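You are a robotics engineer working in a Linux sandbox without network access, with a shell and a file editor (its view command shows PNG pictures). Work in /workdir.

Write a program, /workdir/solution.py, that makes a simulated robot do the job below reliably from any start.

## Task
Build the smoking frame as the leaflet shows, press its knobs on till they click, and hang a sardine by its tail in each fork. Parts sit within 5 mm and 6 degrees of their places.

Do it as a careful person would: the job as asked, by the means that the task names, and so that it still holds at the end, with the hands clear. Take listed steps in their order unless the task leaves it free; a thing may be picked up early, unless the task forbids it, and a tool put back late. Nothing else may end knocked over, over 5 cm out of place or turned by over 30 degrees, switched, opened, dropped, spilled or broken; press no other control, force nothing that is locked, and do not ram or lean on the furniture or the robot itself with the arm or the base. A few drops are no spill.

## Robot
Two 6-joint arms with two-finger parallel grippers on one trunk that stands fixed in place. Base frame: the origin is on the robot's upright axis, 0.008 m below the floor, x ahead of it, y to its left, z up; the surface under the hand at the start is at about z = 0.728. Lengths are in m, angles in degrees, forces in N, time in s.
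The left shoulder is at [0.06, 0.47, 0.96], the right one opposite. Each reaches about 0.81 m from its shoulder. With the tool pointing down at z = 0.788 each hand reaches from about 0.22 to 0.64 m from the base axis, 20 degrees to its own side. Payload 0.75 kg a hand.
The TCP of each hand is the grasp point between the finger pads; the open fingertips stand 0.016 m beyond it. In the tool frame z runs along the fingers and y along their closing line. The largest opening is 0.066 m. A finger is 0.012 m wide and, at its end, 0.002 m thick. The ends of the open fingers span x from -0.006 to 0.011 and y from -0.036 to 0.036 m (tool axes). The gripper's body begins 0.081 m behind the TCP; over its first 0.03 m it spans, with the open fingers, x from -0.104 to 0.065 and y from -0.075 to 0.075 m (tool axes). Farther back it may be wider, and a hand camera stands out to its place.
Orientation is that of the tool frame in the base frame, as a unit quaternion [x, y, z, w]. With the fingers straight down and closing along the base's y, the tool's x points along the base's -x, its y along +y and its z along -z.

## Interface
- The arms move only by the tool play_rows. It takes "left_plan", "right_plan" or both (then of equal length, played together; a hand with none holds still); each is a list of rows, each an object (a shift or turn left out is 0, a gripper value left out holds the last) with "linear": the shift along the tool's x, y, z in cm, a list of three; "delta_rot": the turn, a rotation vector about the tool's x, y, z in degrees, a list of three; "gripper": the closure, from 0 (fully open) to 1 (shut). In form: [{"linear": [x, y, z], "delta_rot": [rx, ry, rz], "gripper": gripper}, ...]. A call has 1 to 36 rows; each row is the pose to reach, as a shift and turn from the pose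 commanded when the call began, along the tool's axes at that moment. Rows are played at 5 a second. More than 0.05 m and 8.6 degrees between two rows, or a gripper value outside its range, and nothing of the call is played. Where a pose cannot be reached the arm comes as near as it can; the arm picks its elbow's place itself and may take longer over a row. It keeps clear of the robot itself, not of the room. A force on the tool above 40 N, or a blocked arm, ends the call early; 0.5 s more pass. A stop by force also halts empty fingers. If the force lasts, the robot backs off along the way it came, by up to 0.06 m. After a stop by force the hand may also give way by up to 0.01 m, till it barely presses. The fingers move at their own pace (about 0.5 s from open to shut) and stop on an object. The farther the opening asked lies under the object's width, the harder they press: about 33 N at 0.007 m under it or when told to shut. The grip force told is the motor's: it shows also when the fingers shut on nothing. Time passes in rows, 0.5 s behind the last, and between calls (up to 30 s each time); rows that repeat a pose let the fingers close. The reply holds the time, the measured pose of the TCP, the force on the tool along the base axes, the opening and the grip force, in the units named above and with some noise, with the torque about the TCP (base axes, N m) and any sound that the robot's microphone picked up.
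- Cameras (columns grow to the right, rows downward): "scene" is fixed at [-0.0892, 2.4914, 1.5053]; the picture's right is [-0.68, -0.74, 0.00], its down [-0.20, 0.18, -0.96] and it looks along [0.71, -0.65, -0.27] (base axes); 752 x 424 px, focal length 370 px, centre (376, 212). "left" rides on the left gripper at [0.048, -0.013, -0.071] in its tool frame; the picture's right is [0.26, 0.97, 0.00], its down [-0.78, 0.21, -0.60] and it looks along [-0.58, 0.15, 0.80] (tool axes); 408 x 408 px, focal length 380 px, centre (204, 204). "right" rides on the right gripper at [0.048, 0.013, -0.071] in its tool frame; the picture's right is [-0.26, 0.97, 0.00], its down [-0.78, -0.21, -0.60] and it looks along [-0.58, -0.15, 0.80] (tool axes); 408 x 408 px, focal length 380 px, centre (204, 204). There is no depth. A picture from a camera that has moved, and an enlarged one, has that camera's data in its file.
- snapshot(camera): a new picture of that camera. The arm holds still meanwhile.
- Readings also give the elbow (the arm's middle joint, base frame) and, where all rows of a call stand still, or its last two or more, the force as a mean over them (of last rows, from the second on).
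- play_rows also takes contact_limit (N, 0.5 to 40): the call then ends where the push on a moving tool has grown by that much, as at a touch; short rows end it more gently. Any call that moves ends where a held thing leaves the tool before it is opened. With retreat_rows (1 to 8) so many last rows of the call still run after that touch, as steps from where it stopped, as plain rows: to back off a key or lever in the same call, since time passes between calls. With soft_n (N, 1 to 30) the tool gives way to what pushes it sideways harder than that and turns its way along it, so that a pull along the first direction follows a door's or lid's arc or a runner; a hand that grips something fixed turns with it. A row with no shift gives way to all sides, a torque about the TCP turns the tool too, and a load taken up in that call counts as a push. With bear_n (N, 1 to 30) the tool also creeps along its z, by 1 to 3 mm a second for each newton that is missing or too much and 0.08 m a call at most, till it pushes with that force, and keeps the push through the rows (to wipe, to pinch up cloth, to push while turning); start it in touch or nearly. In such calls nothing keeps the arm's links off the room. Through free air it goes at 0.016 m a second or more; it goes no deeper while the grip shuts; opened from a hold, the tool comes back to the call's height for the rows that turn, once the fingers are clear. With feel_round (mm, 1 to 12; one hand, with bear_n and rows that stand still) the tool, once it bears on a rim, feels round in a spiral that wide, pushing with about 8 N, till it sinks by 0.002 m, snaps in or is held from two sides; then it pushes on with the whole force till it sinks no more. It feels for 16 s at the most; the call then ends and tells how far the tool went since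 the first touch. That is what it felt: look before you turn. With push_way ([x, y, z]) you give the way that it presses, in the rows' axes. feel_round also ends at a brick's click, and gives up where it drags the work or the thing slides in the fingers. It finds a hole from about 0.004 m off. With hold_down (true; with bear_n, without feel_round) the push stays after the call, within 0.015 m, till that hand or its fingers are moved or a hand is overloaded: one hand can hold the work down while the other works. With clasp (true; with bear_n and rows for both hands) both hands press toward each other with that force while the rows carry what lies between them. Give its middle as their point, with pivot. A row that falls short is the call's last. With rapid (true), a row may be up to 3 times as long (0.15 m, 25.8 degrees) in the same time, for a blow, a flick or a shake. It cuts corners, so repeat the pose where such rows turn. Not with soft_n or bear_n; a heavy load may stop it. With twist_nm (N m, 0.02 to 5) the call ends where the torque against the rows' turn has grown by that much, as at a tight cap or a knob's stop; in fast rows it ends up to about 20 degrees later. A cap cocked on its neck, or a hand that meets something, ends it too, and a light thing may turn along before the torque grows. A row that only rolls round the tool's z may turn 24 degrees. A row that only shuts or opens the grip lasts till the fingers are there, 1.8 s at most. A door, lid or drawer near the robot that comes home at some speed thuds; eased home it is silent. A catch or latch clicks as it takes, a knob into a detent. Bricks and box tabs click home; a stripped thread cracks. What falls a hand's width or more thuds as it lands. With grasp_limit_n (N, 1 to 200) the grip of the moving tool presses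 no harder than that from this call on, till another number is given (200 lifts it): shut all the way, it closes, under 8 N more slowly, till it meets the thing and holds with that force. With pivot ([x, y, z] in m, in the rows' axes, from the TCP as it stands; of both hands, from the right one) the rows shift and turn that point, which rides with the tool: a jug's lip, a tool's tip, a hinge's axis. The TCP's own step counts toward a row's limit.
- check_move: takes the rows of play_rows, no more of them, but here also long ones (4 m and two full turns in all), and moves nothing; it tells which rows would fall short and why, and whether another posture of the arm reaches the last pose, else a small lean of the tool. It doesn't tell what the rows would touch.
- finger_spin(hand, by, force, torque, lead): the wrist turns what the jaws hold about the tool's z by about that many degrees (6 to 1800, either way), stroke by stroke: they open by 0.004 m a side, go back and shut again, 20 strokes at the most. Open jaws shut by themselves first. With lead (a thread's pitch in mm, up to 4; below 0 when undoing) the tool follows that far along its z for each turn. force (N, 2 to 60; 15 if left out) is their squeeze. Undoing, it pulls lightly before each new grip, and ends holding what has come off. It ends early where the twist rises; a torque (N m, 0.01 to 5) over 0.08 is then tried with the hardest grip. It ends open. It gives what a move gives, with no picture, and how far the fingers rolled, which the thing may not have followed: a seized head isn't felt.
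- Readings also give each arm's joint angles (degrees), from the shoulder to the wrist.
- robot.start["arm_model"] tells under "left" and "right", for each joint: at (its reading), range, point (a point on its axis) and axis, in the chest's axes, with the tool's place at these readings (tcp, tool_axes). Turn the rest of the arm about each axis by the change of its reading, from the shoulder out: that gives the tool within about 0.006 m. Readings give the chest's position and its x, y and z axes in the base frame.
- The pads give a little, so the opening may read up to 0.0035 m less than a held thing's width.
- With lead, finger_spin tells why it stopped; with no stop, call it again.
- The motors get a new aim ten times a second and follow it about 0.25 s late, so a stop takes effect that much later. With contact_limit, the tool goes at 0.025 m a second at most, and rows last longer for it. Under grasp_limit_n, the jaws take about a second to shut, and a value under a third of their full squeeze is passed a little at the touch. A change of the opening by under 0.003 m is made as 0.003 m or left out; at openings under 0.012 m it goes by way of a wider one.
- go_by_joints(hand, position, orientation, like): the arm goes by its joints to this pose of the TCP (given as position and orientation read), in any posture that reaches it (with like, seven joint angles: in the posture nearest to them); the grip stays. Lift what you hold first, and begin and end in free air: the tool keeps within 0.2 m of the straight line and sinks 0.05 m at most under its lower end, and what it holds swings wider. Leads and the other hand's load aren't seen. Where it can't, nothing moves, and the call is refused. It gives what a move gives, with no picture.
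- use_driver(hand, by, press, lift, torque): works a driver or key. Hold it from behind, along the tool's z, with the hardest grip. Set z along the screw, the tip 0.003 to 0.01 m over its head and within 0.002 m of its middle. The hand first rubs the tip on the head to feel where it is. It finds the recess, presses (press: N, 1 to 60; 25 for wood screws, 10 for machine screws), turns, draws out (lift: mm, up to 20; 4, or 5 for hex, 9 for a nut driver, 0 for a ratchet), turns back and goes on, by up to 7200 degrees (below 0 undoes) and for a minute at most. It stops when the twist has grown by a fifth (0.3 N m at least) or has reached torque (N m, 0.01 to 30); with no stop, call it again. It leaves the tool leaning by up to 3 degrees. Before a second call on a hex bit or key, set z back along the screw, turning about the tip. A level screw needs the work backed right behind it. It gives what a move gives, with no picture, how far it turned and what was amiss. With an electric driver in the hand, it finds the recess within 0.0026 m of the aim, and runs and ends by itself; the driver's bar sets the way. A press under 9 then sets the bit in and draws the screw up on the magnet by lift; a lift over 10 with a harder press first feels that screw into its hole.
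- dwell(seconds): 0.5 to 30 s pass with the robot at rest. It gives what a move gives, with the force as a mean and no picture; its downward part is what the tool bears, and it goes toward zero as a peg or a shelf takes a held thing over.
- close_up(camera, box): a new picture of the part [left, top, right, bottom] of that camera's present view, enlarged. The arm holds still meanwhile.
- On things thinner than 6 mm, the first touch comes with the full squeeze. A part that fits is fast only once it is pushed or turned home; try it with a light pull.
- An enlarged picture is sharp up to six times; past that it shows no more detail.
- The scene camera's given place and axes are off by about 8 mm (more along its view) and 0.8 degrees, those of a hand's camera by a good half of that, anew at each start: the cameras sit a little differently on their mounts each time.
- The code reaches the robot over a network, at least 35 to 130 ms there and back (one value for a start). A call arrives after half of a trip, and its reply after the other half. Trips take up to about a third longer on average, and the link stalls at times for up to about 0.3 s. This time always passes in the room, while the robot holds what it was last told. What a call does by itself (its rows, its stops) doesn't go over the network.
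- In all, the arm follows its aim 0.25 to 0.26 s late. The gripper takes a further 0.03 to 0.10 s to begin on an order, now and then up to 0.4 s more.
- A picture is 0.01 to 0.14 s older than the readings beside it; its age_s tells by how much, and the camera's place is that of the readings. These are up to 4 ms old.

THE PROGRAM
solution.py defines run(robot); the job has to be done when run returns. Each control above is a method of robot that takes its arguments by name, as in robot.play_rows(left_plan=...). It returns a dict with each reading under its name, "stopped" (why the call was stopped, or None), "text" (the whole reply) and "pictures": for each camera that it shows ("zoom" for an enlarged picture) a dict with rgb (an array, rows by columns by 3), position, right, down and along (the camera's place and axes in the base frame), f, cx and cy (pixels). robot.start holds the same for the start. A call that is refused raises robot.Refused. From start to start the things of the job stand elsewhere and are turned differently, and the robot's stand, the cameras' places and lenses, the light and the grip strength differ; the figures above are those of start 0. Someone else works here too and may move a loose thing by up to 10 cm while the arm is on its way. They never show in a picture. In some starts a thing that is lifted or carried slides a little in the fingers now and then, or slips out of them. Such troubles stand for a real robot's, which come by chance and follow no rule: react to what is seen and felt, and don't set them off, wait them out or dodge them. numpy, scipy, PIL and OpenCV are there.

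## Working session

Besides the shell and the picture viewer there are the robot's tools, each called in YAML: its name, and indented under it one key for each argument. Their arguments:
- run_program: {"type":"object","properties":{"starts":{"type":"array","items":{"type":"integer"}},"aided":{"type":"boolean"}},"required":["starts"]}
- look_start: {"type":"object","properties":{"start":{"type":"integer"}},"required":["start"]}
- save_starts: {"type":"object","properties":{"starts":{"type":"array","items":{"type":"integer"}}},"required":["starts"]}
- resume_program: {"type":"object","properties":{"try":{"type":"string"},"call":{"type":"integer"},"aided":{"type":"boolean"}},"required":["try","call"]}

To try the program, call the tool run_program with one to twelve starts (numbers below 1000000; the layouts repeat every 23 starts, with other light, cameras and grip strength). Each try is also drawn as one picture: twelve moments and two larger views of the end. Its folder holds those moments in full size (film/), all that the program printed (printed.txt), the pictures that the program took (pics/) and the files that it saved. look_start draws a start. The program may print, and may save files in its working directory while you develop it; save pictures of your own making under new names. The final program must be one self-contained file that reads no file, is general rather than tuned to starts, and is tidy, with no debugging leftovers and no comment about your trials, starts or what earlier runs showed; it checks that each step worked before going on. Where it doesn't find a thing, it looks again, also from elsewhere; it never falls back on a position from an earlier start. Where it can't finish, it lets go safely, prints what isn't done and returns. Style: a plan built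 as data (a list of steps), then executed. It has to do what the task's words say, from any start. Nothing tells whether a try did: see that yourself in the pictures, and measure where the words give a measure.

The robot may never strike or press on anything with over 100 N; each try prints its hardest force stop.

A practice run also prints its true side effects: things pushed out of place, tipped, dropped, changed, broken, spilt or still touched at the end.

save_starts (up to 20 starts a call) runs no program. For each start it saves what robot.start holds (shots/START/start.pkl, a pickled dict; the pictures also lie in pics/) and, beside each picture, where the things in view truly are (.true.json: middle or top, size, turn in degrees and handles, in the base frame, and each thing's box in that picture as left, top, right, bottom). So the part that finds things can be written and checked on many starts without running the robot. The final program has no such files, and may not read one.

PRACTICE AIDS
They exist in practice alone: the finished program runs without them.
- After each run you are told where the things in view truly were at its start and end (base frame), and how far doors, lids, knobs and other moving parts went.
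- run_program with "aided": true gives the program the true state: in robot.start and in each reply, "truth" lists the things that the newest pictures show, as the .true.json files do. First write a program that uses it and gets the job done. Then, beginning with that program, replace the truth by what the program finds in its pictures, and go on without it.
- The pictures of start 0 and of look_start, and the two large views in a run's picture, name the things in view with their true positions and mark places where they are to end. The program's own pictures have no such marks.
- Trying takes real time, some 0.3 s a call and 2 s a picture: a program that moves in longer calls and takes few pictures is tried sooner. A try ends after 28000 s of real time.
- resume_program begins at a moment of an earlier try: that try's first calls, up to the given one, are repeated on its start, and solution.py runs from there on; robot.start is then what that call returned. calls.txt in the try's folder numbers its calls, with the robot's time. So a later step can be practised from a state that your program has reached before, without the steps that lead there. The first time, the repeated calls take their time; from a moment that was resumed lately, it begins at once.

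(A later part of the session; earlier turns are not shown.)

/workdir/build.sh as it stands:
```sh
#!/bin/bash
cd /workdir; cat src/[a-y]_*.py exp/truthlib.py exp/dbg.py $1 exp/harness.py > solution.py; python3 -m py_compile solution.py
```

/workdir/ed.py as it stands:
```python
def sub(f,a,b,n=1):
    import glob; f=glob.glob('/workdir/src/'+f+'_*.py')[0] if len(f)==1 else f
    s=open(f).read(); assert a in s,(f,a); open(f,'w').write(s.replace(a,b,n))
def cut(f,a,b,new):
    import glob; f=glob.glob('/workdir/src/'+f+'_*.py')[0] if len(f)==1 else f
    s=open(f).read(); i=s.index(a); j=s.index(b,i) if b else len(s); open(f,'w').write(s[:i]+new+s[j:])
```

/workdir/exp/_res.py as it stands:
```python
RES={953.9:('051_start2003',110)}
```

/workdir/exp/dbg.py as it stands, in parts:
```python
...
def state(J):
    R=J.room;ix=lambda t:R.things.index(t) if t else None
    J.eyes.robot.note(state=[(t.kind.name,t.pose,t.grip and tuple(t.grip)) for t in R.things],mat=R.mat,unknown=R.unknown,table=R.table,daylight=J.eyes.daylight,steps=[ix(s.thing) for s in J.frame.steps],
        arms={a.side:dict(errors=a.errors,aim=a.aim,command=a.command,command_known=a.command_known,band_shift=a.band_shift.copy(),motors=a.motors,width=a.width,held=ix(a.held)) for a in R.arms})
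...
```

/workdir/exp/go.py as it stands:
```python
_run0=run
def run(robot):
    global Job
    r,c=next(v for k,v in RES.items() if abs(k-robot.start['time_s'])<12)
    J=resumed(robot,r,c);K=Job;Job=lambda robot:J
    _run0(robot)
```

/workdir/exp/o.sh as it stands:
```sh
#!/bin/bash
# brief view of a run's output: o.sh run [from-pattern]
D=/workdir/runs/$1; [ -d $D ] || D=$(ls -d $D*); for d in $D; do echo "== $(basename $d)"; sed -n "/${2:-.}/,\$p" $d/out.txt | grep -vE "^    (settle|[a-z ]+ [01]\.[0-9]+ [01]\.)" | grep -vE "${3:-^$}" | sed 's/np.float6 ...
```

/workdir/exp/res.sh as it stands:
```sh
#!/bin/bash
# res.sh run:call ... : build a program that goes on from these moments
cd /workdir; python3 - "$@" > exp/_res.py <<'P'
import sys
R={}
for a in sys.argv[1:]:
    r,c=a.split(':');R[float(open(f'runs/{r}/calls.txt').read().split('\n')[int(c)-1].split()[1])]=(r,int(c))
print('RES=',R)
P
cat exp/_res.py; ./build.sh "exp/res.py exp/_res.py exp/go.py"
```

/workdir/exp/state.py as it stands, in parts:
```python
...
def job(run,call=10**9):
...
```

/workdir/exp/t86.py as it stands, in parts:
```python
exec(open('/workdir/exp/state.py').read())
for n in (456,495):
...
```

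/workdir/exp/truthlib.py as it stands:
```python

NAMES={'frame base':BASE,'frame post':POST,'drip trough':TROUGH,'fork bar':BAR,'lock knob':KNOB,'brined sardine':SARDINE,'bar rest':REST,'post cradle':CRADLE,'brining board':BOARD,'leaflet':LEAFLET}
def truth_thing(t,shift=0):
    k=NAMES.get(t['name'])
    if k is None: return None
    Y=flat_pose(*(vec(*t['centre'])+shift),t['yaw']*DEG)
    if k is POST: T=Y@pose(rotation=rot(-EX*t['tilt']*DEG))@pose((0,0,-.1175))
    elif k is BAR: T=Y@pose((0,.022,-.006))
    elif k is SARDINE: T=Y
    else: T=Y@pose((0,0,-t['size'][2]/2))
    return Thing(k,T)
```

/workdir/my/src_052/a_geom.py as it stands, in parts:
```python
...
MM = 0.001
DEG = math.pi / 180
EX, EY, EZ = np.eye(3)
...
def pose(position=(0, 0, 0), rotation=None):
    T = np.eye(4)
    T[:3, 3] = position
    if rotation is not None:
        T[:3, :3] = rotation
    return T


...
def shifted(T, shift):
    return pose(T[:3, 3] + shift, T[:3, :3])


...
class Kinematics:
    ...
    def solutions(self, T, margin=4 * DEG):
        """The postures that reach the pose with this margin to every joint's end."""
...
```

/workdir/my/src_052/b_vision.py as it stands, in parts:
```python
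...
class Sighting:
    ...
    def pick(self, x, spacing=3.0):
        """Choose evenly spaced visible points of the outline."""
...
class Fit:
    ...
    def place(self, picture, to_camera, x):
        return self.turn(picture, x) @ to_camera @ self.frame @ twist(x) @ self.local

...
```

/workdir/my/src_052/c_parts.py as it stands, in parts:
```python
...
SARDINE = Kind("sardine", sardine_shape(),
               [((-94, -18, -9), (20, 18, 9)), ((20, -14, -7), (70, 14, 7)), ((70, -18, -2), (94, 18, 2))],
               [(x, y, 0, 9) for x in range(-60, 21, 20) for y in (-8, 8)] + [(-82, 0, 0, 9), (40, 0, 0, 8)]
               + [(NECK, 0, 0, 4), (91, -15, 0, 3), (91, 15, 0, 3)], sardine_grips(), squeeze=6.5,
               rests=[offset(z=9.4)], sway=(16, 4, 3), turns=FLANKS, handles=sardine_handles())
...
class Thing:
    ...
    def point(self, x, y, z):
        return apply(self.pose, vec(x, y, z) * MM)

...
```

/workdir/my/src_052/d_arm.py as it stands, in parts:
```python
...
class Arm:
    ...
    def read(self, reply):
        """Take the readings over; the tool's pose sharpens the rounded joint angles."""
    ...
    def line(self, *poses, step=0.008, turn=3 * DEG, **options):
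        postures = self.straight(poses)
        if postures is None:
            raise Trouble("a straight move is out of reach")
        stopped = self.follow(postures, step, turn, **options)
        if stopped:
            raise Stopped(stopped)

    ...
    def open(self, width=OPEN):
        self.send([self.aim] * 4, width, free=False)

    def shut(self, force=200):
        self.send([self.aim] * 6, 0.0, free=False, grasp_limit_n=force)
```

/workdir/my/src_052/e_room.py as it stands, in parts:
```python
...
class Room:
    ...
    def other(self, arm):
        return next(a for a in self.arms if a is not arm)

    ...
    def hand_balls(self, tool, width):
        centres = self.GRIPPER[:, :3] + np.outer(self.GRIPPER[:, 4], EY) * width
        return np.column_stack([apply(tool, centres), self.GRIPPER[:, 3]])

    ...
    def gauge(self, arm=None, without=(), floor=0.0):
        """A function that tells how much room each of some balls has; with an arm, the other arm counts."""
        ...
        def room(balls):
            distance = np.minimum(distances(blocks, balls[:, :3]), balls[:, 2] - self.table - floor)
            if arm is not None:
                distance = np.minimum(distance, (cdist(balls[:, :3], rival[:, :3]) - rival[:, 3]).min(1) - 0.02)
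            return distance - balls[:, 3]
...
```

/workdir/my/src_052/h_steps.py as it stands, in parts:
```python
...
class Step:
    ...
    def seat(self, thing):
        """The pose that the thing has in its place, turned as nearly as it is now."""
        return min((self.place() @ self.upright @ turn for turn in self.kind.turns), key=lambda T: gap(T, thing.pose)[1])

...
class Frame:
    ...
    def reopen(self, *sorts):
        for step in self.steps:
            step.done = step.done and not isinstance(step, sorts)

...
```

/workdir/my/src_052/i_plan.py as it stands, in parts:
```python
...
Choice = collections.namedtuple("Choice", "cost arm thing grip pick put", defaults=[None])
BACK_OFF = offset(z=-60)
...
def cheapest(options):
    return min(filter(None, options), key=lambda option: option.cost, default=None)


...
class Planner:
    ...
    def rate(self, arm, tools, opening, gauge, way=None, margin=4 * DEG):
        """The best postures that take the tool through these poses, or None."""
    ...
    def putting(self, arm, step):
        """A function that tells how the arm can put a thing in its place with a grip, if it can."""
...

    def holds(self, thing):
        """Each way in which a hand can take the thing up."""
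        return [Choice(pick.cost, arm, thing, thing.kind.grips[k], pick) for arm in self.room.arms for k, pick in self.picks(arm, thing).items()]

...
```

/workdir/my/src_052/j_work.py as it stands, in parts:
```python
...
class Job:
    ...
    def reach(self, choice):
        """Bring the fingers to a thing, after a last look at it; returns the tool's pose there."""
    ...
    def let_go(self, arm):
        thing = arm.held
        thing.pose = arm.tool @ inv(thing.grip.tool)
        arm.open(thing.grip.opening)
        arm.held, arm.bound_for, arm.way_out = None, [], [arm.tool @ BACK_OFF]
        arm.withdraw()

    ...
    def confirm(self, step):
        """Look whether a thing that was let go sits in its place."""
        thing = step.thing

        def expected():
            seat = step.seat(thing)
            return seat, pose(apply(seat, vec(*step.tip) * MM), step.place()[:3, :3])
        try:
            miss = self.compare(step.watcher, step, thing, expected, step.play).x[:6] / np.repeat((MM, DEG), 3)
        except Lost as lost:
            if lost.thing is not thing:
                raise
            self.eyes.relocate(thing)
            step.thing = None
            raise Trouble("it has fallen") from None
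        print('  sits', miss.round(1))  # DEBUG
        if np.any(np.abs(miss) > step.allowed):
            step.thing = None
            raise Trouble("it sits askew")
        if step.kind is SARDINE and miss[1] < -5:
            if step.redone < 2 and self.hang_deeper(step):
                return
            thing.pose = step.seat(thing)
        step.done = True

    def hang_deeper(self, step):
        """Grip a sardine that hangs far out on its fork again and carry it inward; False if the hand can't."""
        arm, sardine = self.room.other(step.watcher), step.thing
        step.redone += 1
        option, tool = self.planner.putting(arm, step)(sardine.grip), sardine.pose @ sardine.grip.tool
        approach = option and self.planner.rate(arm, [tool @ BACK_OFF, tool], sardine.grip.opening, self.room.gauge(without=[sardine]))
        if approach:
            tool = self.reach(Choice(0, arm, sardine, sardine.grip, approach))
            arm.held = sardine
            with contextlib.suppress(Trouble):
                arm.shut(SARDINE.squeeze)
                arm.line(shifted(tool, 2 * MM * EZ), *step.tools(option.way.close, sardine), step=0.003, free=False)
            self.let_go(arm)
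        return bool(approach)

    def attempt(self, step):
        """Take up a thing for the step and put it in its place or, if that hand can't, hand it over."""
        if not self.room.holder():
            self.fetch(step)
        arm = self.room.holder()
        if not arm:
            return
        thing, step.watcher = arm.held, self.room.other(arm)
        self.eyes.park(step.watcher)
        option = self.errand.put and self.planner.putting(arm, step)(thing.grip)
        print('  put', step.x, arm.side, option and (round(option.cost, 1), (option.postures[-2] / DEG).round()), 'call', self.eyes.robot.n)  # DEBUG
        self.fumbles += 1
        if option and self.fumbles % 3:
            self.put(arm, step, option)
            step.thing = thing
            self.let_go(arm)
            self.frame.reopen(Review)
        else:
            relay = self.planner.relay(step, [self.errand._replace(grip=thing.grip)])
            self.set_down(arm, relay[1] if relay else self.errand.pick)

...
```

View /workdir/my/a.png

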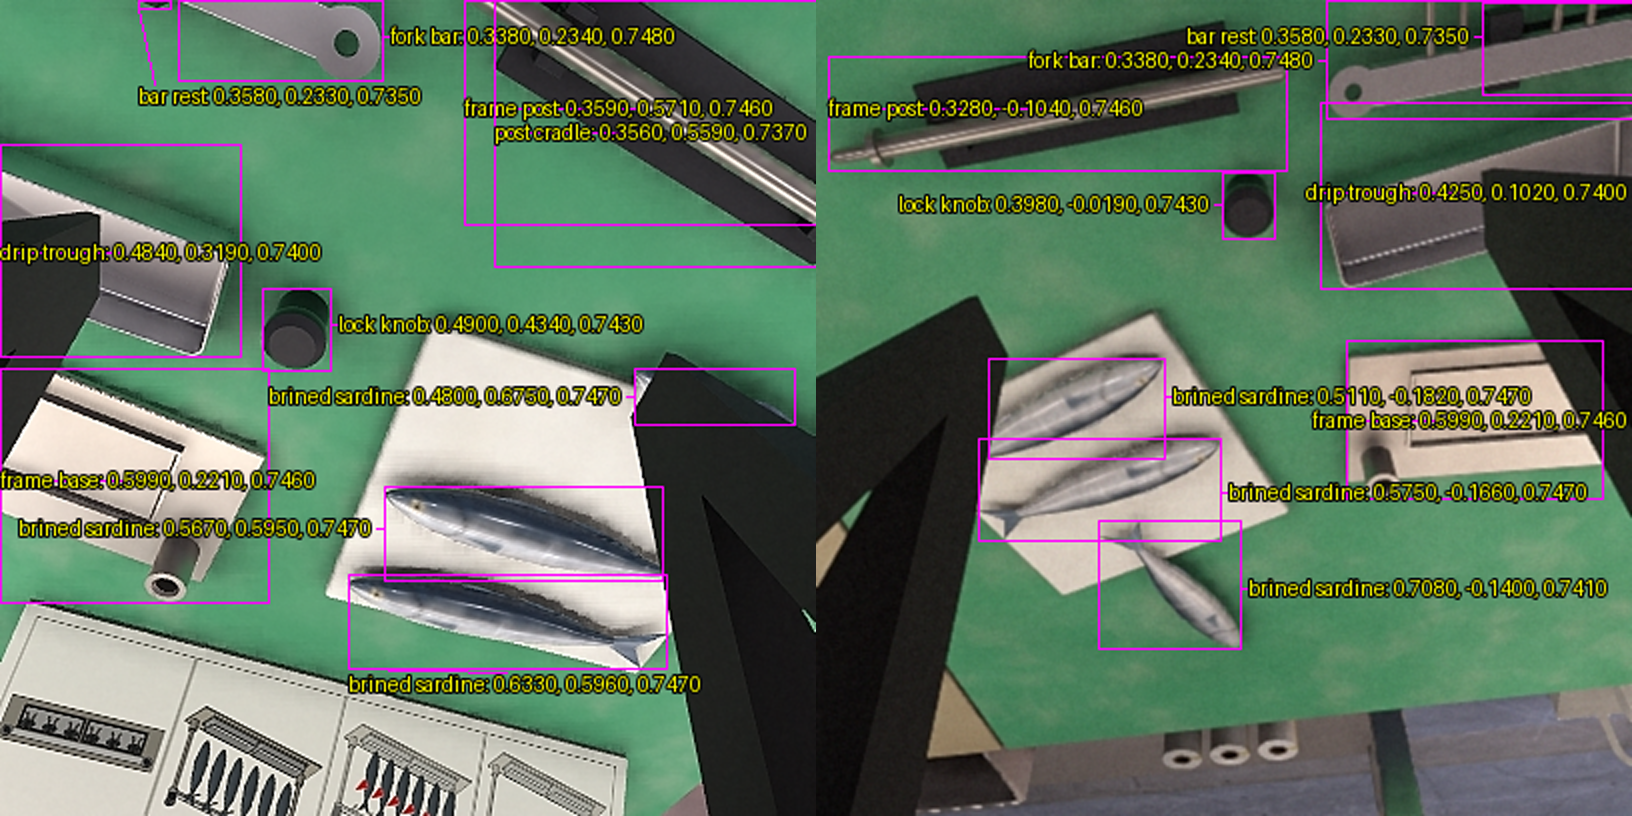

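```bash
cd /workdir && for f in runs/0[45]*_start*/out.txt; do awk -v f=$f '/^the sardine.* try/{s=$4; c=$NF} /^the (post|trough|fork|knob).* try/{s=""} / sits \[/{ if(s!=""){x=$0; gsub(/[][]/," ",x); split(x,a," "); last[s]=a[3]; call[s]=c; if(a[3]<-5) n[s]++}} END{for(k in last) if(n[k]) print substr(f,6,14),k,"last",last[k],"times",n[k],"call",call[k]}' $f; done; cat > /tmp/t.py <<'E'
exec(open('/workdir/exp/state.py').read())
J=job('053_start4007',807);P=J.planner;R=J.room
step=[s for s in J.frame.steps if s.kind is SARDINE and s.x==-87][0];s=step.thing
s.pose=shifted(step.seat(s),-12.6*MM*step.place()[:3,1])
for arm in R.arms:
    tool=s.pose@s.grip.tool
    print(arm.side,bool(P.putting(arm,step)(s.grip)),bool(P.rate(arm,[tool@BACK_OFF,tool],s.grip.opening,R.gauge(without=[s]))))
    tools=[tool@BACK_OFF,tool,step.seat(s)@s.grip.tool];o=P.rate(arm,tools,s.grip.opening,R.gauge(without=[s]));print(o and o.cost)
E
python /tmp/t.py 2>&1 | tail
```

```text
040_start2205/ -87 last -5. times 1 call 933
040_start2609/ +29 last -3.6 times 1 call 825
040_start59/ou -87 last 3.6 times 1 call 1052
040_start59/ou -29 last -2.2 times 1 call 1046
043_start80/ou +29 last -3.7 times 2 call 1008
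043_start81/ou -145 last -0.5 times 1 call 1243
044_start106/o -87 last -1. times 1 call 741
044_start94/ou +29 last 2.6 times 1 call 907
044_start94/ou -87 last 2.4 times 1 call 935
046_start57/ou -87 last 2.1 times 1 call 591
047_start26/ou +145 last -2.5 times 1 call 811
048_start121/o +29 last -2.7 times 1 call 795
048_start122/o +145 last -0.1 times 1 call 762
048_start122/o -145 last 1.5 times 1 call 735
048_start2104/ -87 last -3.1 times 1 call 1062
048_start3003/ +87 last -12. times 1 call 757
052_start2003/ -87 last -6.3 times 1 call 695
053_start4007/ +87 last 0.7 times 1 call 812
053_start4007/ -87 last -12.6 times 1 call 807
053_start4008/ +87 last -2. times 2 call 782
left False False
None
right True False
None
```

```bash
cd /workdir && cat > /tmp/t.py <<'E'
exec(open('/workdir/exp/state.py').read())
for run,call,x,d in (('053_start4007',807,-87,12.6),('048_start3003',757,87,12),('052_start2003',695,-87,6.3)):
  J=job(run,call);P=J.planner;R=J.room
  step=[s for s in J.frame.steps if s.kind is SARDINE and s.x==x][0];s=step.thing;seat=step.seat(s)
  s.pose=shifted(seat,-d*MM*step.place()[:3,1]);print(run,(s.grip.tool[:3,3]/MM).round(),s.grip.tool[:3,2].round(2),(s.pose@s.grip.tool)[:3,2].round(2))
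  g=R.gauge(without=[s])
  for arm in R.arms:
    for k,grip in enumerate([s.grip]+SARDINE.grips):
      tool=s.pose@grip.tool
      tools=[tool@BACK_OFF,tool,shifted(seat@grip.tool,3.5*MM*EZ),seat@grip.tool@BACK_OFF];o=P.rate(arm,tools,grip.opening,g)
      if o or not k: print(arm.side,k,o and round(o.cost,1),(grip.tool[:3,3]/MM).round(),tool[:3,2].round(2),[len(arm.kin.solutions(T,4*DEG)) for T in tools],[round(g(R.hand_balls(T,grip.opening)).min()/MM) for T in tools])
E
python /tmp/t.py 2>&1 | tail -60
```

```text
right 97 4.1 [-34.   0.  11.] [0.99 0.01 0.14] [2, 2, 2, 2] [29, 1, 6, 30]
right 99 3.3 [-32.   0.  10.] [ 1.    0.01 -0.03] [2, 2, 2, 2] [34, 1, 6, 35]
right 100 3.4 [-38.   0.  10.] [ 1.    0.01 -0.03] [2, 2, 2, 2] [18, 2, 6, 11]
right 101 3.9 [-31.   0.  10.] [ 0.98  0.01 -0.21] [2, 2, 2, 2] [33, 1, 5, 45]
right 102 3.9 [-36.   0.  11.] [ 0.98  0.01 -0.21] [2, 2, 2, 2] [33, 1, 5, 42]
right 119 2.9 [ 1.  0. 11.] [0.99 0.01 0.14] [2, 2, 2, 2] [33, 2, 6, 38]
right 120 3.9 [-4.  0. 10.] [0.99 0.01 0.14] [2, 2, 2, 2] [19, 2, 6, 20]
right 121 2.1 [ 2.  0. 10.] [ 1.    0.01 -0.03] [2, 2, 2, 2] [34, 2, 7, 46]
right 122 2.2 [-2.  0. 10.] [ 1.    0.01 -0.03] [2, 2, 2, 2] [34, 2, 7, 43]
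right 124 3.2 [-1.  0. 11.] [ 0.98  0.01 -0.21] [2, 2, 2, 2] [33, 2, 6, 44]
048_start3003 [-20.   0.  10.] [-0.6  -0.04 -0.8 ] [ 0.81 -0.14 -0.57]
left 0 None [-20.   0.  10.] [ 0.81 -0.14 -0.57] [2, 2, 2, 2] [43, -3, -13, 34]
left 75 5.9 [-19.   0.  11.] [ 0.97 -0.12  0.21] [2, 2, 2, 2] [29, 11, 5, 28]
left 77 2.0 [-18.   0.  10.] [ 0.99 -0.13  0.04] [2, 2, 2, 2] [27, 11, 6, 39]
left 78 3.4 [-22.   0.  10.] [ 0.99 -0.13  0.04] [2, 2, 2, 2] [8, 11, 6, 14]
left 79 0.6 [-16.   0.  10.] [ 0.98 -0.12 -0.13] [2, 2, 2, 2] [48, 11, 5, 45]
left 80 0.8 [-21.   0.  11.] [ 0.98 -0.12 -0.13] [2, 2, 2, 2] [41, 11, 6, 42]
left 81 0.9 [-14.   0.   9.] [ 0.95 -0.12 -0.3 ] [2, 2, 2, 2] [54, 10, 4, 43]
left 82 0.9 [-19.   0.  11.] [ 0.95 -0.12 -0.3 ] [2, 2, 2, 2] [54, 10, 5, 42]
left 83 1.9 [-13.   0.   8.] [ 0.88 -0.11 -0.46] [2, 2, 2, 2] [47, 9, 3, 37]
left 85 4.1 [-11.   0.   6.] [ 0.76 -0.1  -0.64] [2, 2, 2, 2] [28, 8, 1, 18]
left 99 2.9 [-32.   0.  10.] [ 0.99 -0.13  0.04] [2, 2, 2, 2] [27, 11, 6, 39]
left 101 0.7 [-31.   0.  10.] [ 0.98 -0.12 -0.13] [2, 2, 2, 2] [40, 10, 5, 45]
left 102 1.1 [-36.   0.  11.] [ 0.98 -0.12 -0.13] [2, 2, 2, 2] [26, 11, 5, 28]
left 103 1.1 [-29.   0.   9.] [ 0.95 -0.12 -0.3 ] [2, 2, 2, 2] [54, 10, 4, 42]
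left 104 0.9 [-34.   0.  11.] [ 0.95 -0.12 -0.3 ] [2, 2, 2, 2] [53, 10, 4, 42]
left 105 2.2 [-28.   0.   8.] [ 0.88 -0.11 -0.46] [2, 2, 2, 2] [50, 9, 3, 38]
left 119 3.0 [ 1.  0. 11.] [ 0.97 -0.12  0.21] [2, 2, 2, 2] [31, 12, 7, 43]
left 120 4.4 [-4.  0. 10.] [ 0.97 -0.12  0.21] [2, 2, 2, 2] [7, 12, 6, 7]
left 121 1.2 [ 2.  0. 10.] [ 0.99 -0.13  0.04] [2, 2, 2, 2] [31, 13, 8, 43]
left 122 1.7 [-2.  0. 10.] [ 0.99 -0.13  0.04] [2, 2, 2, 2] [27, 13, 8, 31]
left 123 0.5 [ 4.  0. 10.] [ 0.98 -0.12 -0.13] [2, 2, 2, 2] [57, 12, 7, 46]
left 124 0.7 [-1.  0. 11.] [ 0.98 -0.12 -0.13] [2, 2, 2, 2] [56, 12, 7, 46]
left 125 0.5 [6. 0. 9.] [ 0.95 -0.12 -0.3 ] [2, 2, 2, 2] [47, 11, 5, 39]
left 126 0.7 [ 1.  0. 11.] [ 0.95 -0.12 -0.3 ] [2, 2, 2, 2] [46, 12, 6, 41]
left 128 2.2 [ 3.  0. 10.] [ 0.88 -0.11 -0.46] [2, 2, 2, 2] [37, 11, 5, 29]
right 0 None [-20.   0.  10.] [ 0.81 -0.14 -0.57] [2, 2, 2, 2] [43, -3, -13, 34]
right 79 4.5 [-16.   0.  10.] [ 0.98 -0.12 -0.13] [2, 2, 2, 2] [48, 11, 5, 45]
right 81 2.3 [-14.   0.   9.] [ 0.95 -0.12 -0.3 ] [2, 2, 2, 2] [54, 10, 4, 43]
right 82 2.2 [-19.   0.  11.] [ 0.95 -0.12 -0.3 ] [2, 2, 2, 2] [54, 10, 5, 42]
right 83 2.9 [-13.   0.   8.] [ 0.88 -0.11 -0.46] [2, 2, 2, 2] [47, 9, 3, 37]
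right 85 5.8 [-11.   0.   6.] [ 0.76 -0.1  -0.64] [2, 2, 2, 2] [28, 8, 1, 18]
right 103 3.2 [-29.   0.   9.] [ 0.95 -0.12 -0.3 ] [2, 2, 2, 2] [54, 10, 4, 42]
right 104 3.1 [-34.   0.  11.] [ 0.95 -0.12 -0.3 ] [2, 2, 2, 2] [53, 10, 4, 42]
right 105 3.5 [-28.   0.   8.] [ 0.88 -0.11 -0.46] [2, 2, 2, 2] [50, 9, 3, 38]
right 123 2.1 [ 4.  0. 10.] [ 0.98 -0.12 -0.13] [2, 2, 2, 2] [57, 12, 7, 46]
right 124 2.4 [-1.  0. 11.] [ 0.98 -0.12 -0.13] [2, 2, 2, 2] [56, 12, 7, 46]
right 125 1.5 [6. 0. 9.] [ 0.95 -0.12 -0.3 ] [2, 2, 2, 2] [47, 11, 5, 39]
right 126 1.5 [ 1.  0. 11.] [ 0.95 -0.12 -0.3 ] [2, 2, 2, 2] [46, 12, 6, 41]
right 128 3.0 [ 3.  0. 10.] [ 0.88 -0.11 -0.46] [2, 2, 2, 2] [37, 11, 5, 29]
Traceback (most recent call last):
  File "/tmp/t.py", line 4, in <module>
    step=[s for s in J.frame.steps if s.kind is SARDINE and s.x==x][0];s=step.thing;seat=step.seat(s)
                                                                                         ~~~~~~~~~^^^
  File "/workdir/src/h_steps.py", line 74, in seat
    return min((self.place() @ self.upright @ turn for turn in self.kind.turns), key=lambda T: gap(T, thing.pose)[1])
  File "/workdir/src/h_steps.py", line 74, in <lambda>
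    return min((self.place() @ self.upright @ turn for turn in self.kind.turns), key=lambda T: gap(T, thing.pose)[1])
                                                                                                      ^^^^^^^^^^
AttributeError: 'NoneType' object has no attribute 'pose'
```

```bash
cd /workdir && python - <<'E'
from ed import *
sub('i','''    def holds(self, thing):
''','''    def regrip(self, step):
        """How a hand grips a sardine that hangs far out on its fork and carries it down the fork's slope, or None."""
        sardine, choices, gauge = step.thing, [], self.room.gauge(without=[step.thing])
        inward = step.place()[:3, 1] - 0.1 * EZ
        shift = inward * (inward @ (step.place()[:3, 3] - sardine.point(*step.tip)))
        way = [2 * MM * EZ, shift + 3 * MM * EZ, shift + 0.5 * MM * EZ]
        for arm, grip in itertools.product(self.room.arms, SARDINE.grips):
            tool = sardine.pose @ grip.tool
            tools = [tool @ BACK_OFF, tool, shifted(tool, way[1]), shifted(tool, shift) @ BACK_OFF]
            if option := self.rate(arm, tools, grip.opening, gauge, way):
                choices.append(Choice(option.cost + grip.cost, arm, sardine, grip, option))
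        return cheapest(choices)

    def holds(self, thing):
''')
sub('j','''            if step.redone < 2 and self.hang_deeper(step):
                return
''','''            if step.redone < 3 and (choice := self.planner.regrip(step)):
                step.redone, step.watcher = step.redone + 1, self.room.other(choice.arm)
                self.hang_deeper(choice)
                return
''')
cut('j','    def hang_deeper(self, step):','    def attempt(self, step):','''    def hang_deeper(self, choice):
        """Grip a sardine that hangs far out on its fork again and carry it inward."""
        arm, sardine = choice.arm, choice.thing
        tool = self.reach(choice)
        arm.held, sardine.grip = sardine, choice.grip
        with contextlib.suppress(Trouble):
            arm.shut(SARDINE.squeeze)
            arm.line(*(shifted(tool, by) for by in choice.pick.way), step=0.003, free=False)
        self.let_go(arm)
        self.frame.reopen(Review)

''')
E
sed -n '/def confirm(/,/def attempt/p' src/j_work.py; exp/res.sh 053_start4007:807 048_start3003:757 2>&1 | tail -3; ls shots | grep -x "4007\|3003"
```

```text
    def confirm(self, step):
        """Look whether a thing that was let go sits in its place."""
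        thing = step.thing

        def expected():
            seat = step.seat(thing)
            return seat, pose(apply(seat, vec(*step.tip) * MM), step.place()[:3, :3])
        try:
            miss = self.compare(step.watcher, step, thing, expected, step.play).x[:6] / np.repeat((MM, DEG), 3)
        except Lost as lost:
            if lost.thing is not thing:
                raise
            self.eyes.relocate(thing)
            step.thing = None
            raise Trouble("it has fallen") from None
        print('  sits', miss.round(1))  # DEBUG
        if np.any(np.abs(miss) > step.allowed):
            step.thing = None
            raise Trouble("it sits askew")
        if step.kind is SARDINE and miss[1] < -5:
            if step.redone < 3 and (choice := self.planner.regrip(step)):
                step.redone, step.watcher = step.redone + 1, self.room.other(choice.arm)
                self.hang_deeper(choice)
                return
            thing.pose = step.seat(thing)
        step.done = True

    def hang_deeper(self, choice):
        """Grip a sardine that hangs far out on its fork again and carry it inward."""
        arm, sardine = choice.arm, choice.thing
        tool = self.reach(choice)
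        arm.held, sardine.grip = sardine, choice.grip
        with contextlib.suppress(Trouble):
            arm.shut(SARDINE.squeeze)
            arm.line(*(shifted(tool, by) for by in choice.pick.way), step=0.003, free=False)
        self.let_go(arm)
        self.frame.reopen(Review)

    def attempt(self, step):
RES= {1982.9: ('053_start4007', 807), 1691.9: ('048_start3003', 757)}
```

save_starts:
  starts: [4007,3003]

```text
shots/4007: start.pkl, pics/000_scene.true.json, pics/000_right.true.json, pics/000_left.true.json
shots/3003: start.pkl, pics/000_scene.true.json, pics/000_right.true.json, pics/000_left.true.json
```

```bash
cd /workdir && sed 's/K=Job;/J.frame.reopen(Review);/' exp/go.py > exp/go2.py && ./build.sh "exp/res.py exp/_res.py exp/go2.py" && echo ok
```

```text
ok
```

resume_program:
  try: "053_start4007"
  call: 807
  aided: true

```text
start 4007: the program ran to its end; ended at 2124 s after 47 calls; force stops 0; side effects: none; picture: runs/055_start4007/film.png
truly, at the start (base frame, m): frame base middle [0.501, 0.022, 0.734], turned 77.0 degrees; frame post middle [0.279, 0.39, 0.734], turned -6.0 degrees; drip trough middle [0.362, 0.146, 0.728], turned -96.0 degrees; frame post middle [0.255, -0.31, 0.734], turned 178.0 degrees; drip trough middle [0.353, -0.066, 0.728], turned -93.0 degrees; fork bar middle [0.269, 0.046, 0.735], turned -93.0 degrees; brined sardine middle [0.419, 0.371, 0.735], turned 92.0 degrees; brined sardine middle [0.49, 0.419, 0.735], turned -92.0 degrees; brined sardine middle [0.551, 0.369, 0.735], turned 90.0 degrees; brined sardine middle [0.446, -0.371, 0.735], turned -75.0 degrees; brined sardine middle [0.51, -0.357, 0.735], turned -80.0 degrees; brined sardine middle [0.59, -0.373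, 0.735], turned 105.0 degrees; lock knob middle [0.322, -0.252, 0.731], turned -88.0 degrees; bar rest middle [0.29, 0.045, 0.723], turned -93.0 degrees; brining board middle [0.485, 0.368, 0.721], turned -91.0 degrees; post cradle middle [0.277, 0.378, 0.725], turned -96.0 degrees
truly, at the end (base frame, m): frame base middle [0.544, 0.015, 0.734], turned 90.0 degrees; frame post middle [0.514, 0.205, 0.841], turned -160.0 degrees; drip trough middle [0.554, 0.101, 0.736], turned -90.0 degrees; drip trough middle [0.552, -0.07, 0.736], turned -90.0 degrees; fork bar middle [0.538, 0.015, 0.939], turned 90.0 degrees; brined sardine middle [0.53, 0.044, 0.87], turned 179.0 degrees; brined sardine middle [0.531, 0.102, 0.87], turned 176.0 degrees; brined sardine middle [0.528, 0.16, 0.87], turned 176.0 degrees; brined sardine middle [0.543, -0.072, 0.871], turned 177.0 degrees; brined sardine middle [0.527, -0.13, 0.87], turned 179.0 degrees; brined sardine middle [0.528, -0.014, 0.87], turned -178.0 degrees
```

resume_program:
  try: "048_start3003"
  call: 757
  aided: true

```text
start 3003: the program ran to its end; ended at 1701 s after 16 calls; force stops 0; side effects: none; picture: runs/056_start3003/film.png
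truly, at the start (base frame, m): frame base middle [0.518, 0.094, 0.74], turned -97.0 degrees; frame post middle [0.313, 0.488, 0.74], turned -9.0 degrees; drip trough middle [0.389, 0.265, 0.734], turned -92.0 degrees; frame post middle [0.34, -0.304, 0.74], turned -177.0 degrees; drip trough middle [0.401, 0.022, 0.734], turned -92.0 degrees; fork bar middle [0.278, 0.131, 0.741], turned -96.0 degrees; brined sardine middle [0.452, 0.461, 0.741], turned 87.0 degrees; brined sardine middle [0.518, 0.454, 0.741], turned 82.0 degrees; brined sardine middle [0.633, 0.491, 0.734], turned -102.0 degrees; brined sardine middle [0.45, -0.236, 0.741], turned -93.0 degrees; brined sardine middle [0.515, -0.243, 0.741], turned -98.0 degrees; brined sardine middle [0.651, -0.249, 0.734], turned -151.0 degrees; lock knob middle [0.376, 0.421, 0.737], turned -136.0 degrees; lock knob middle [0.367, -0.146, 0.737], turned 103.0 degrees; bar rest middle [0.298, 0.129, 0.729], turned -96.0 degrees; post cradle middle [0.339, -0.291, 0.731], turned -87.0 degrees
truly, at the end (base frame, m): frame base middle [0.518, 0.094, 0.74], turned -97.0 degrees; frame post middle [0.573, 0.279, 0.847], turned 173.0 degrees; drip trough middle [0.518, 0.181, 0.742], turned -97.0 degrees; frame post middle [0.524, -0.098, 0.847], turned 33.0 degrees; drip trough middle [0.496, 0.01, 0.742], turned -97.0 degrees; fork bar middle [0.524, 0.093, 0.945], turned -97.0 degrees; brined sardine middle [0.545, 0.178, 0.876], turned -7.0 degrees; brined sardine middle [0.553, 0.236, 0.876], turned -6.0 degrees; brined sardine middle [0.529, 0.064, 0.876], turned -7.0 degrees; brined sardine middle [0.516, -0.052, 0.876], turned -7.0 degrees; brined sardine middle [0.509, 0.008, 0.877], turned -3.0 degrees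; brined sardine middle [0.539, 0.121, 0.876], turned -9.0 degrees; lock knob middle [0.571, 0.279, 0.964], turned -73.0 degrees; lock knob middle [0.522, -0.098, 0.964], turned 46.0 degrees; bar rest middle [0.298, 0.128, 0.729], turned -96.0 degrees; post cradle middle [0.339, -0.292, 0.731], turned -88.0 degrees
```

```bash
cd /workdir && exp/o.sh 055_start4007 2>&1 | grep -v "fit" | cut -c1-140 | head -20; tail -12 runs/056_start3003/out.txt | cut -c1-200
```

```text
== 055_start4007
the sardine at +29 try 0.5 call 0
the sardine at +29: out of reach
the sardine at +29 try 1.5 call 1
the sardine at +29: out of reach
the sardine at +29 try 2.5 call 5
 LOST sardine 9
the sardine at +29: the sardine is not to be seen where it was expected
the sardine at +29 try 3.5 call 9
 sweep 4 17
 sweep 9 36
 inspected 0.51 [0.5161 0.1341 0.7394] [0.5 7.6 5.4] [-3.7196 56.3299]
the sardine at +29: no hand can bring it
the sardine at +29 try 4.5 call 43
the sardine at +29: no hand can bring it
the sardine at +29 try 5.5 call 43
the sardine at +29: no hand can bring it
the sardine at +29 try 6.5 call 43
the sardine at +29: no hand can bring it
the sardine at +29 try 7.5 call 43
the sardine at +29 mm along the frame: a move was refused: row 1 steps farther than a row can; nothing moved
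the sardine at +29 mm along the frame try 11.5 call 11
the sardine at +29 mm along the frame: a move was refused: row 1 steps farther than a row can; nothing moved
the sardine at +29 mm along the frame try 12.5 call 12
the sardine at +29 mm along the frame: a move was refused: row 1 steps farther than a row can; nothing moved
the sardine at +29 mm along the frame try 13.5 call 13
the sardine at +29 mm along the frame: a move was refused: row 1 steps farther than a row can; nothing moved
Giving up: the sardine at +29 mm along the frame keeps failing
END 16 cpu 7
Not done: the sardine at +29 mm along the frame
Not done: the return of the boards
Not done: the last look at the sardines
```

```bash
cd /workdir && grep -h "sardine at +29.* try" runs/053_start4007/out.txt runs/048_start3003/out.txt
```

```text
the sardine at +29 mm along the frame try 0.5 call 748
the sardine at +29 mm along the frame try 0.5 call 825
the sardine at +29 mm along the frame try 0.5 call 654
the sardine at +29 mm along the frame try 1.0 call 683
the sardine at +29 mm along the frame try 0.5 call 775
```

```bash
cd /workdir && exp/res.sh 053_start4007:748 048_start3003:683 2>&1 | tail -3
```

```text
RES= {1830.7: ('053_start4007', 748), 1531.4: ('048_start3003', 683)}
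```

resume_program:
  try: "053_start4007"
  call: 748
  aided: true

```text
start 4007: the program ran to its end; ended at 2161 s after 143 calls; force stops 0; side effects: none; picture: runs/057_start4007/film.png
truly, at the start (base frame, m): frame base middle [0.501, 0.022, 0.734], turned 77.0 degrees; frame post middle [0.279, 0.39, 0.734], turned -6.0 degrees; drip trough middle [0.362, 0.146, 0.728], turned -96.0 degrees; frame post middle [0.255, -0.31, 0.734], turned 178.0 degrees; drip trough middle [0.353, -0.066, 0.728], turned -93.0 degrees; fork bar middle [0.269, 0.046, 0.735], turned -93.0 degrees; brined sardine middle [0.419, 0.371, 0.735], turned 92.0 degrees; brined sardine middle [0.49, 0.419, 0.735], turned -92.0 degrees; brined sardine middle [0.551, 0.369, 0.735], turned 90.0 degrees; brined sardine middle [0.446, -0.371, 0.735], turned -75.0 degrees; brined sardine middle [0.51, -0.357, 0.735], turned -80.0 degrees; brined sardine middle [0.59, -0.373, 0.735], turned 105.0 degrees; lock knob middle [0.322, -0.252, 0.731], turned -88.0 degrees; bar rest middle [0.29, 0.045, 0.723], turned -93.0 degrees; brining board middle [0.485, 0.368, 0.721], turned -91.0 degrees; post cradle middle [0.277, 0.378, 0.725], turned -96.0 degrees
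truly, at the end (base frame, m): frame base middle [0.544, 0.015, 0.734], turned 90.0 degrees; frame post middle [0.514, 0.205, 0.841], turned -160.0 degrees; drip trough middle [0.554, 0.101, 0.736], turned -90.0 degrees; drip trough middle [0.552, -0.07, 0.736], turned -90.0 degrees; fork bar middle [0.537, 0.015, 0.939], turned 90.0 degrees; brined sardine middle [0.527, 0.044, 0.87], turned 19.0 degrees; brined sardine middle [0.53, 0.103, 0.87], turned -17.0 degrees; brined sardine middle [0.527, 0.16, 0.87], turned 21.0 degrees; brined sardine middle [0.529, -0.072, 0.87], turned 21.0 degrees; brined sardine middle [0.526, -0.13, 0.87], turned 25.0 degrees; brined sardine middle [0.527, -0.013, 0.87], turned -17.0 degrees
```

resume_program:
  try: "048_start3003"
  call: 683
  aided: true

```text
start 3003: the program ran to its end; ended at 1565 s after 43 calls; force stops 0; side effects: none; picture: runs/058_start3003/film.png
truly, at the start (base frame, m): frame base middle [0.518, 0.094, 0.74], turned -97.0 degrees; frame post middle [0.313, 0.488, 0.74], turned -9.0 degrees; drip trough middle [0.389, 0.265, 0.734], turned -92.0 degrees; frame post middle [0.34, -0.304, 0.74], turned -177.0 degrees; drip trough middle [0.401, 0.022, 0.734], turned -92.0 degrees; fork bar middle [0.278, 0.131, 0.741], turned -96.0 degrees; brined sardine middle [0.452, 0.461, 0.741], turned 87.0 degrees; brined sardine middle [0.518, 0.454, 0.741], turned 82.0 degrees; brined sardine middle [0.633, 0.491, 0.734], turned -102.0 degrees; brined sardine middle [0.45, -0.236, 0.741], turned -93.0 degrees; brined sardine middle [0.515, -0.243, 0.741], turned -98.0 degrees; brined sardine middle [0.651, -0.249, 0.734], turned -151.0 degrees; lock knob middle [0.376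, 0.421, 0.737], turned -136.0 degrees; lock knob middle [0.367, -0.146, 0.737], turned 103.0 degrees; bar rest middle [0.298, 0.129, 0.729], turned -96.0 degrees; post cradle middle [0.339, -0.291, 0.731], turned -87.0 degrees
truly, at the end (base frame, m): frame base middle [0.518, 0.094, 0.74], turned -97.0 degrees; frame post middle [0.573, 0.279, 0.847], turned 173.0 degrees; drip trough middle [0.518, 0.181, 0.742], turned -97.0 degrees; drip trough middle [0.496, 0.01, 0.742], turned -97.0 degrees; fork bar middle [0.524, 0.093, 0.945], turned -97.0 degrees; brined sardine middle [0.545, 0.178, 0.876], turned -4.0 degrees; brined sardine middle [0.553, 0.236, 0.876], turned -4.0 degrees; brined sardine middle [0.592, 0.47, 0.741], turned -99.0 degrees; lock knob middle [0.571, 0.279, 0.964], turned -73.0 degrees; brining board middle [0.517, 0.452, 0.727], turned -96.0 degrees; leaflet middle [0.781, 0.377, 0.854], turned -92.0 degrees; post cradle middle [0.31, 0.476, 0.731], turned -100.0 degrees
```

```bash
cd /workdir && exp/o.sh 057_start4007 2>&1 | grep -v "fit" | cut -c1-140 | head -50; exp/o.sh 058_start3003 | head -24 | cut -c1-200; grep -A12 "call 654" runs/048_start3003/out.txt | cut -c1-120
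```

```text
== 057_start4007
the sardine at +29 try 0.5 call 0
 shut 34.2
 put 29 left ((3.0), ([ 59., 57., 78., -111., 68., -41.])) call 10
 hover off 1.1 2.4
 lag -0.4 [-0. -0.4 0.5] [ 0.6 -1.6 1. ]
 lag -1.9 [ 1.6 -0.2 1.2] [-0.2 0.5 1.4]
 end off 2.8 [1.3 0. 0. ]
 sits [-0. 2.2 -1.2 -3.9 0.2 0.5]
the return of the boards try 0.5 call 45
the last look at the sardines try 0.5 call 45
the sardine at -145 try 0.5 call 45
 sits [-0.9 2.7 -1.1 -3.8 0.4 -1.7]
the sardine at +145 try 0.5 call 51
 sits [-0.2 3.2 -1. -3.5 0.1 1.6]
the sardine at -87 try 0.5 call 59
 sits [ -0.7 -13.1 0.4 -3.1 -0. -1.2]
 shut 32.3
the sardine at -87 try 1.0 call 76
 sits [ 0.1 -0.1 -0.7 -1.7 0.3 1.2]
the sardine at +87 try 0.5 call 82
 sits [-0.5 -0.4 -0.7 -1.6 0.2 1.6]
the sardine at -29 try 0.5 call 88
 sits [ 0.5 3.1 -0.8 -1.2 -0.2 -1.9]
the sardine at +29 try 0.5 call 98
 sits [ 0.4 2.6 -0.8 -1.2 0.2 -0.8]
the last look at the sardines try 0.5 call 104
the sardine at -145 try 0.5 call 104
 sits [-0.2 2.4 -0.9 -1.7 0.2 -1. ]
the sardine at +145 try 0.5 call 110
 sits [-0.2 2.7 -1. -1.6 0.3 2.9]
the sardine at -87 try 0.5 call 116
 sits [-0.6 0.2 -0.6 -1.2 0.3 0.3]
the sardine at +87 try 0.5 call 122
 sits [ 0.2 0. -0.4 -1.2 -0.1 -0.6]
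the sardine at -29 try 0.5 call 128
 sits [ 0.1 3.1 -0.7 -1.6 -0.2 -0.8]
the sardine at +29 try 0.5 call 135
 sits [ 0.1 3. -0.9 -1.5 0.2 -1.3]
END 143 cpu 52
== 058_start3003
the sardine at +29 try 0.5 call 0
the sardine at +29: a move was refused: row 1 steps farther than a row can; nothing moved
the sardine at +29 try 1.5 call 3
the sardine at +29: a move was refused: row 1 steps farther than a row can; nothing moved
the sardine at +29 try 2.5 call 6
the sardine at +29: a move was refused: row 12 steps farther than a row can; nothing moved
the sardine at +29 try 3.5 call 9
the sardine at +29: a move was refused: row 1 steps farther than a row can; nothing moved
the sardine at +29 try 4.5 call 12
the sardine at +29: a move was refused: row 1 steps farther than a row can; nothing moved
the sardine at +29 try 5.5 call 15
the sardine at +29: a move was refused: row 1 steps farther than a row can; nothing moved
the sardine at +29 try 6.5 call 18
the sardine at +29: a move was refused: row 12 steps farther than a row can; nothing moved
the sardine at +29 try 7.5 call 21
the sardine at +29: a move was refused: row 1 steps farther than a row can; nothing moved
the sardine at +29 try 8.5 call 24
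the sardine at +29: a move was refused: row 1 steps farther than a row can; nothing moved
the sardine at +29 try 9.5 call 27
the sardine at +29: a move was refused: row 1 steps farther than a row can; nothing moved
the sardine at +29 try 10.5 call 30
the sardine at +29: a move was refused: row 1 steps farther than a row can; nothing moved
the sardine at +29 try 11.5 call 33
the sardine at +29 mm along the frame try 0.5 call 654
     inspected 0.76 [0.6349 0.4927 0.7313] [ 0.1 -1.1  2. ] [ -0.3013 -19.343 ]
  slide left sardine 4.6 [-75.  -7.   9.] [  0.2843 -35.3431] [-11.  56.  63.   9.  47.  62.] call 664
    fit 666 sardine [ 0.3 -0.  -0.3  0.   0.  -0.1] 0.72
    settle 0 0.5
    settle 0 0.87
    shut 20.0
   haul [1.  0.2 7.2] [-0.02 -3.    0.64  0.03  0.07  0.03] [ 7.6  1.9 -4.1] 0.0181
   haul [-0.  -2.3  1.4] [ 0.15 -4.15  1.8   0.23  0.01  0.03] [ 8.5  2.3 -3.3] 0.0179
   haul [-0.4  0.4  0.1] [ 0.06 -4.43  2.25  0.34 -0.01 -0.01] [ 6.5  1.6 -3. ] 0.0178
   haul [-0.1 -0.2 -0.7] [ 0.14 -4.01  1.84  0.16  0.04 -0.01] [ 7.5  1.6 -2.8] 0.0171
   haul [-0.3 -1.6 -0.3] [ 0.32 -3.8   1.58  0.11  0.11 -0.03] [ 7.4  1.6 -2.9] 0.017
   haul [-0.7  0.9 -0.5] [ 0.19 -3.61  1.51  0.13  0.16 -0.05] [ 8.   1.9 -2.9] 0.0168
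```

```bash
cd /workdir && ./build.sh exp/none.py
```

```text
(no output)
```

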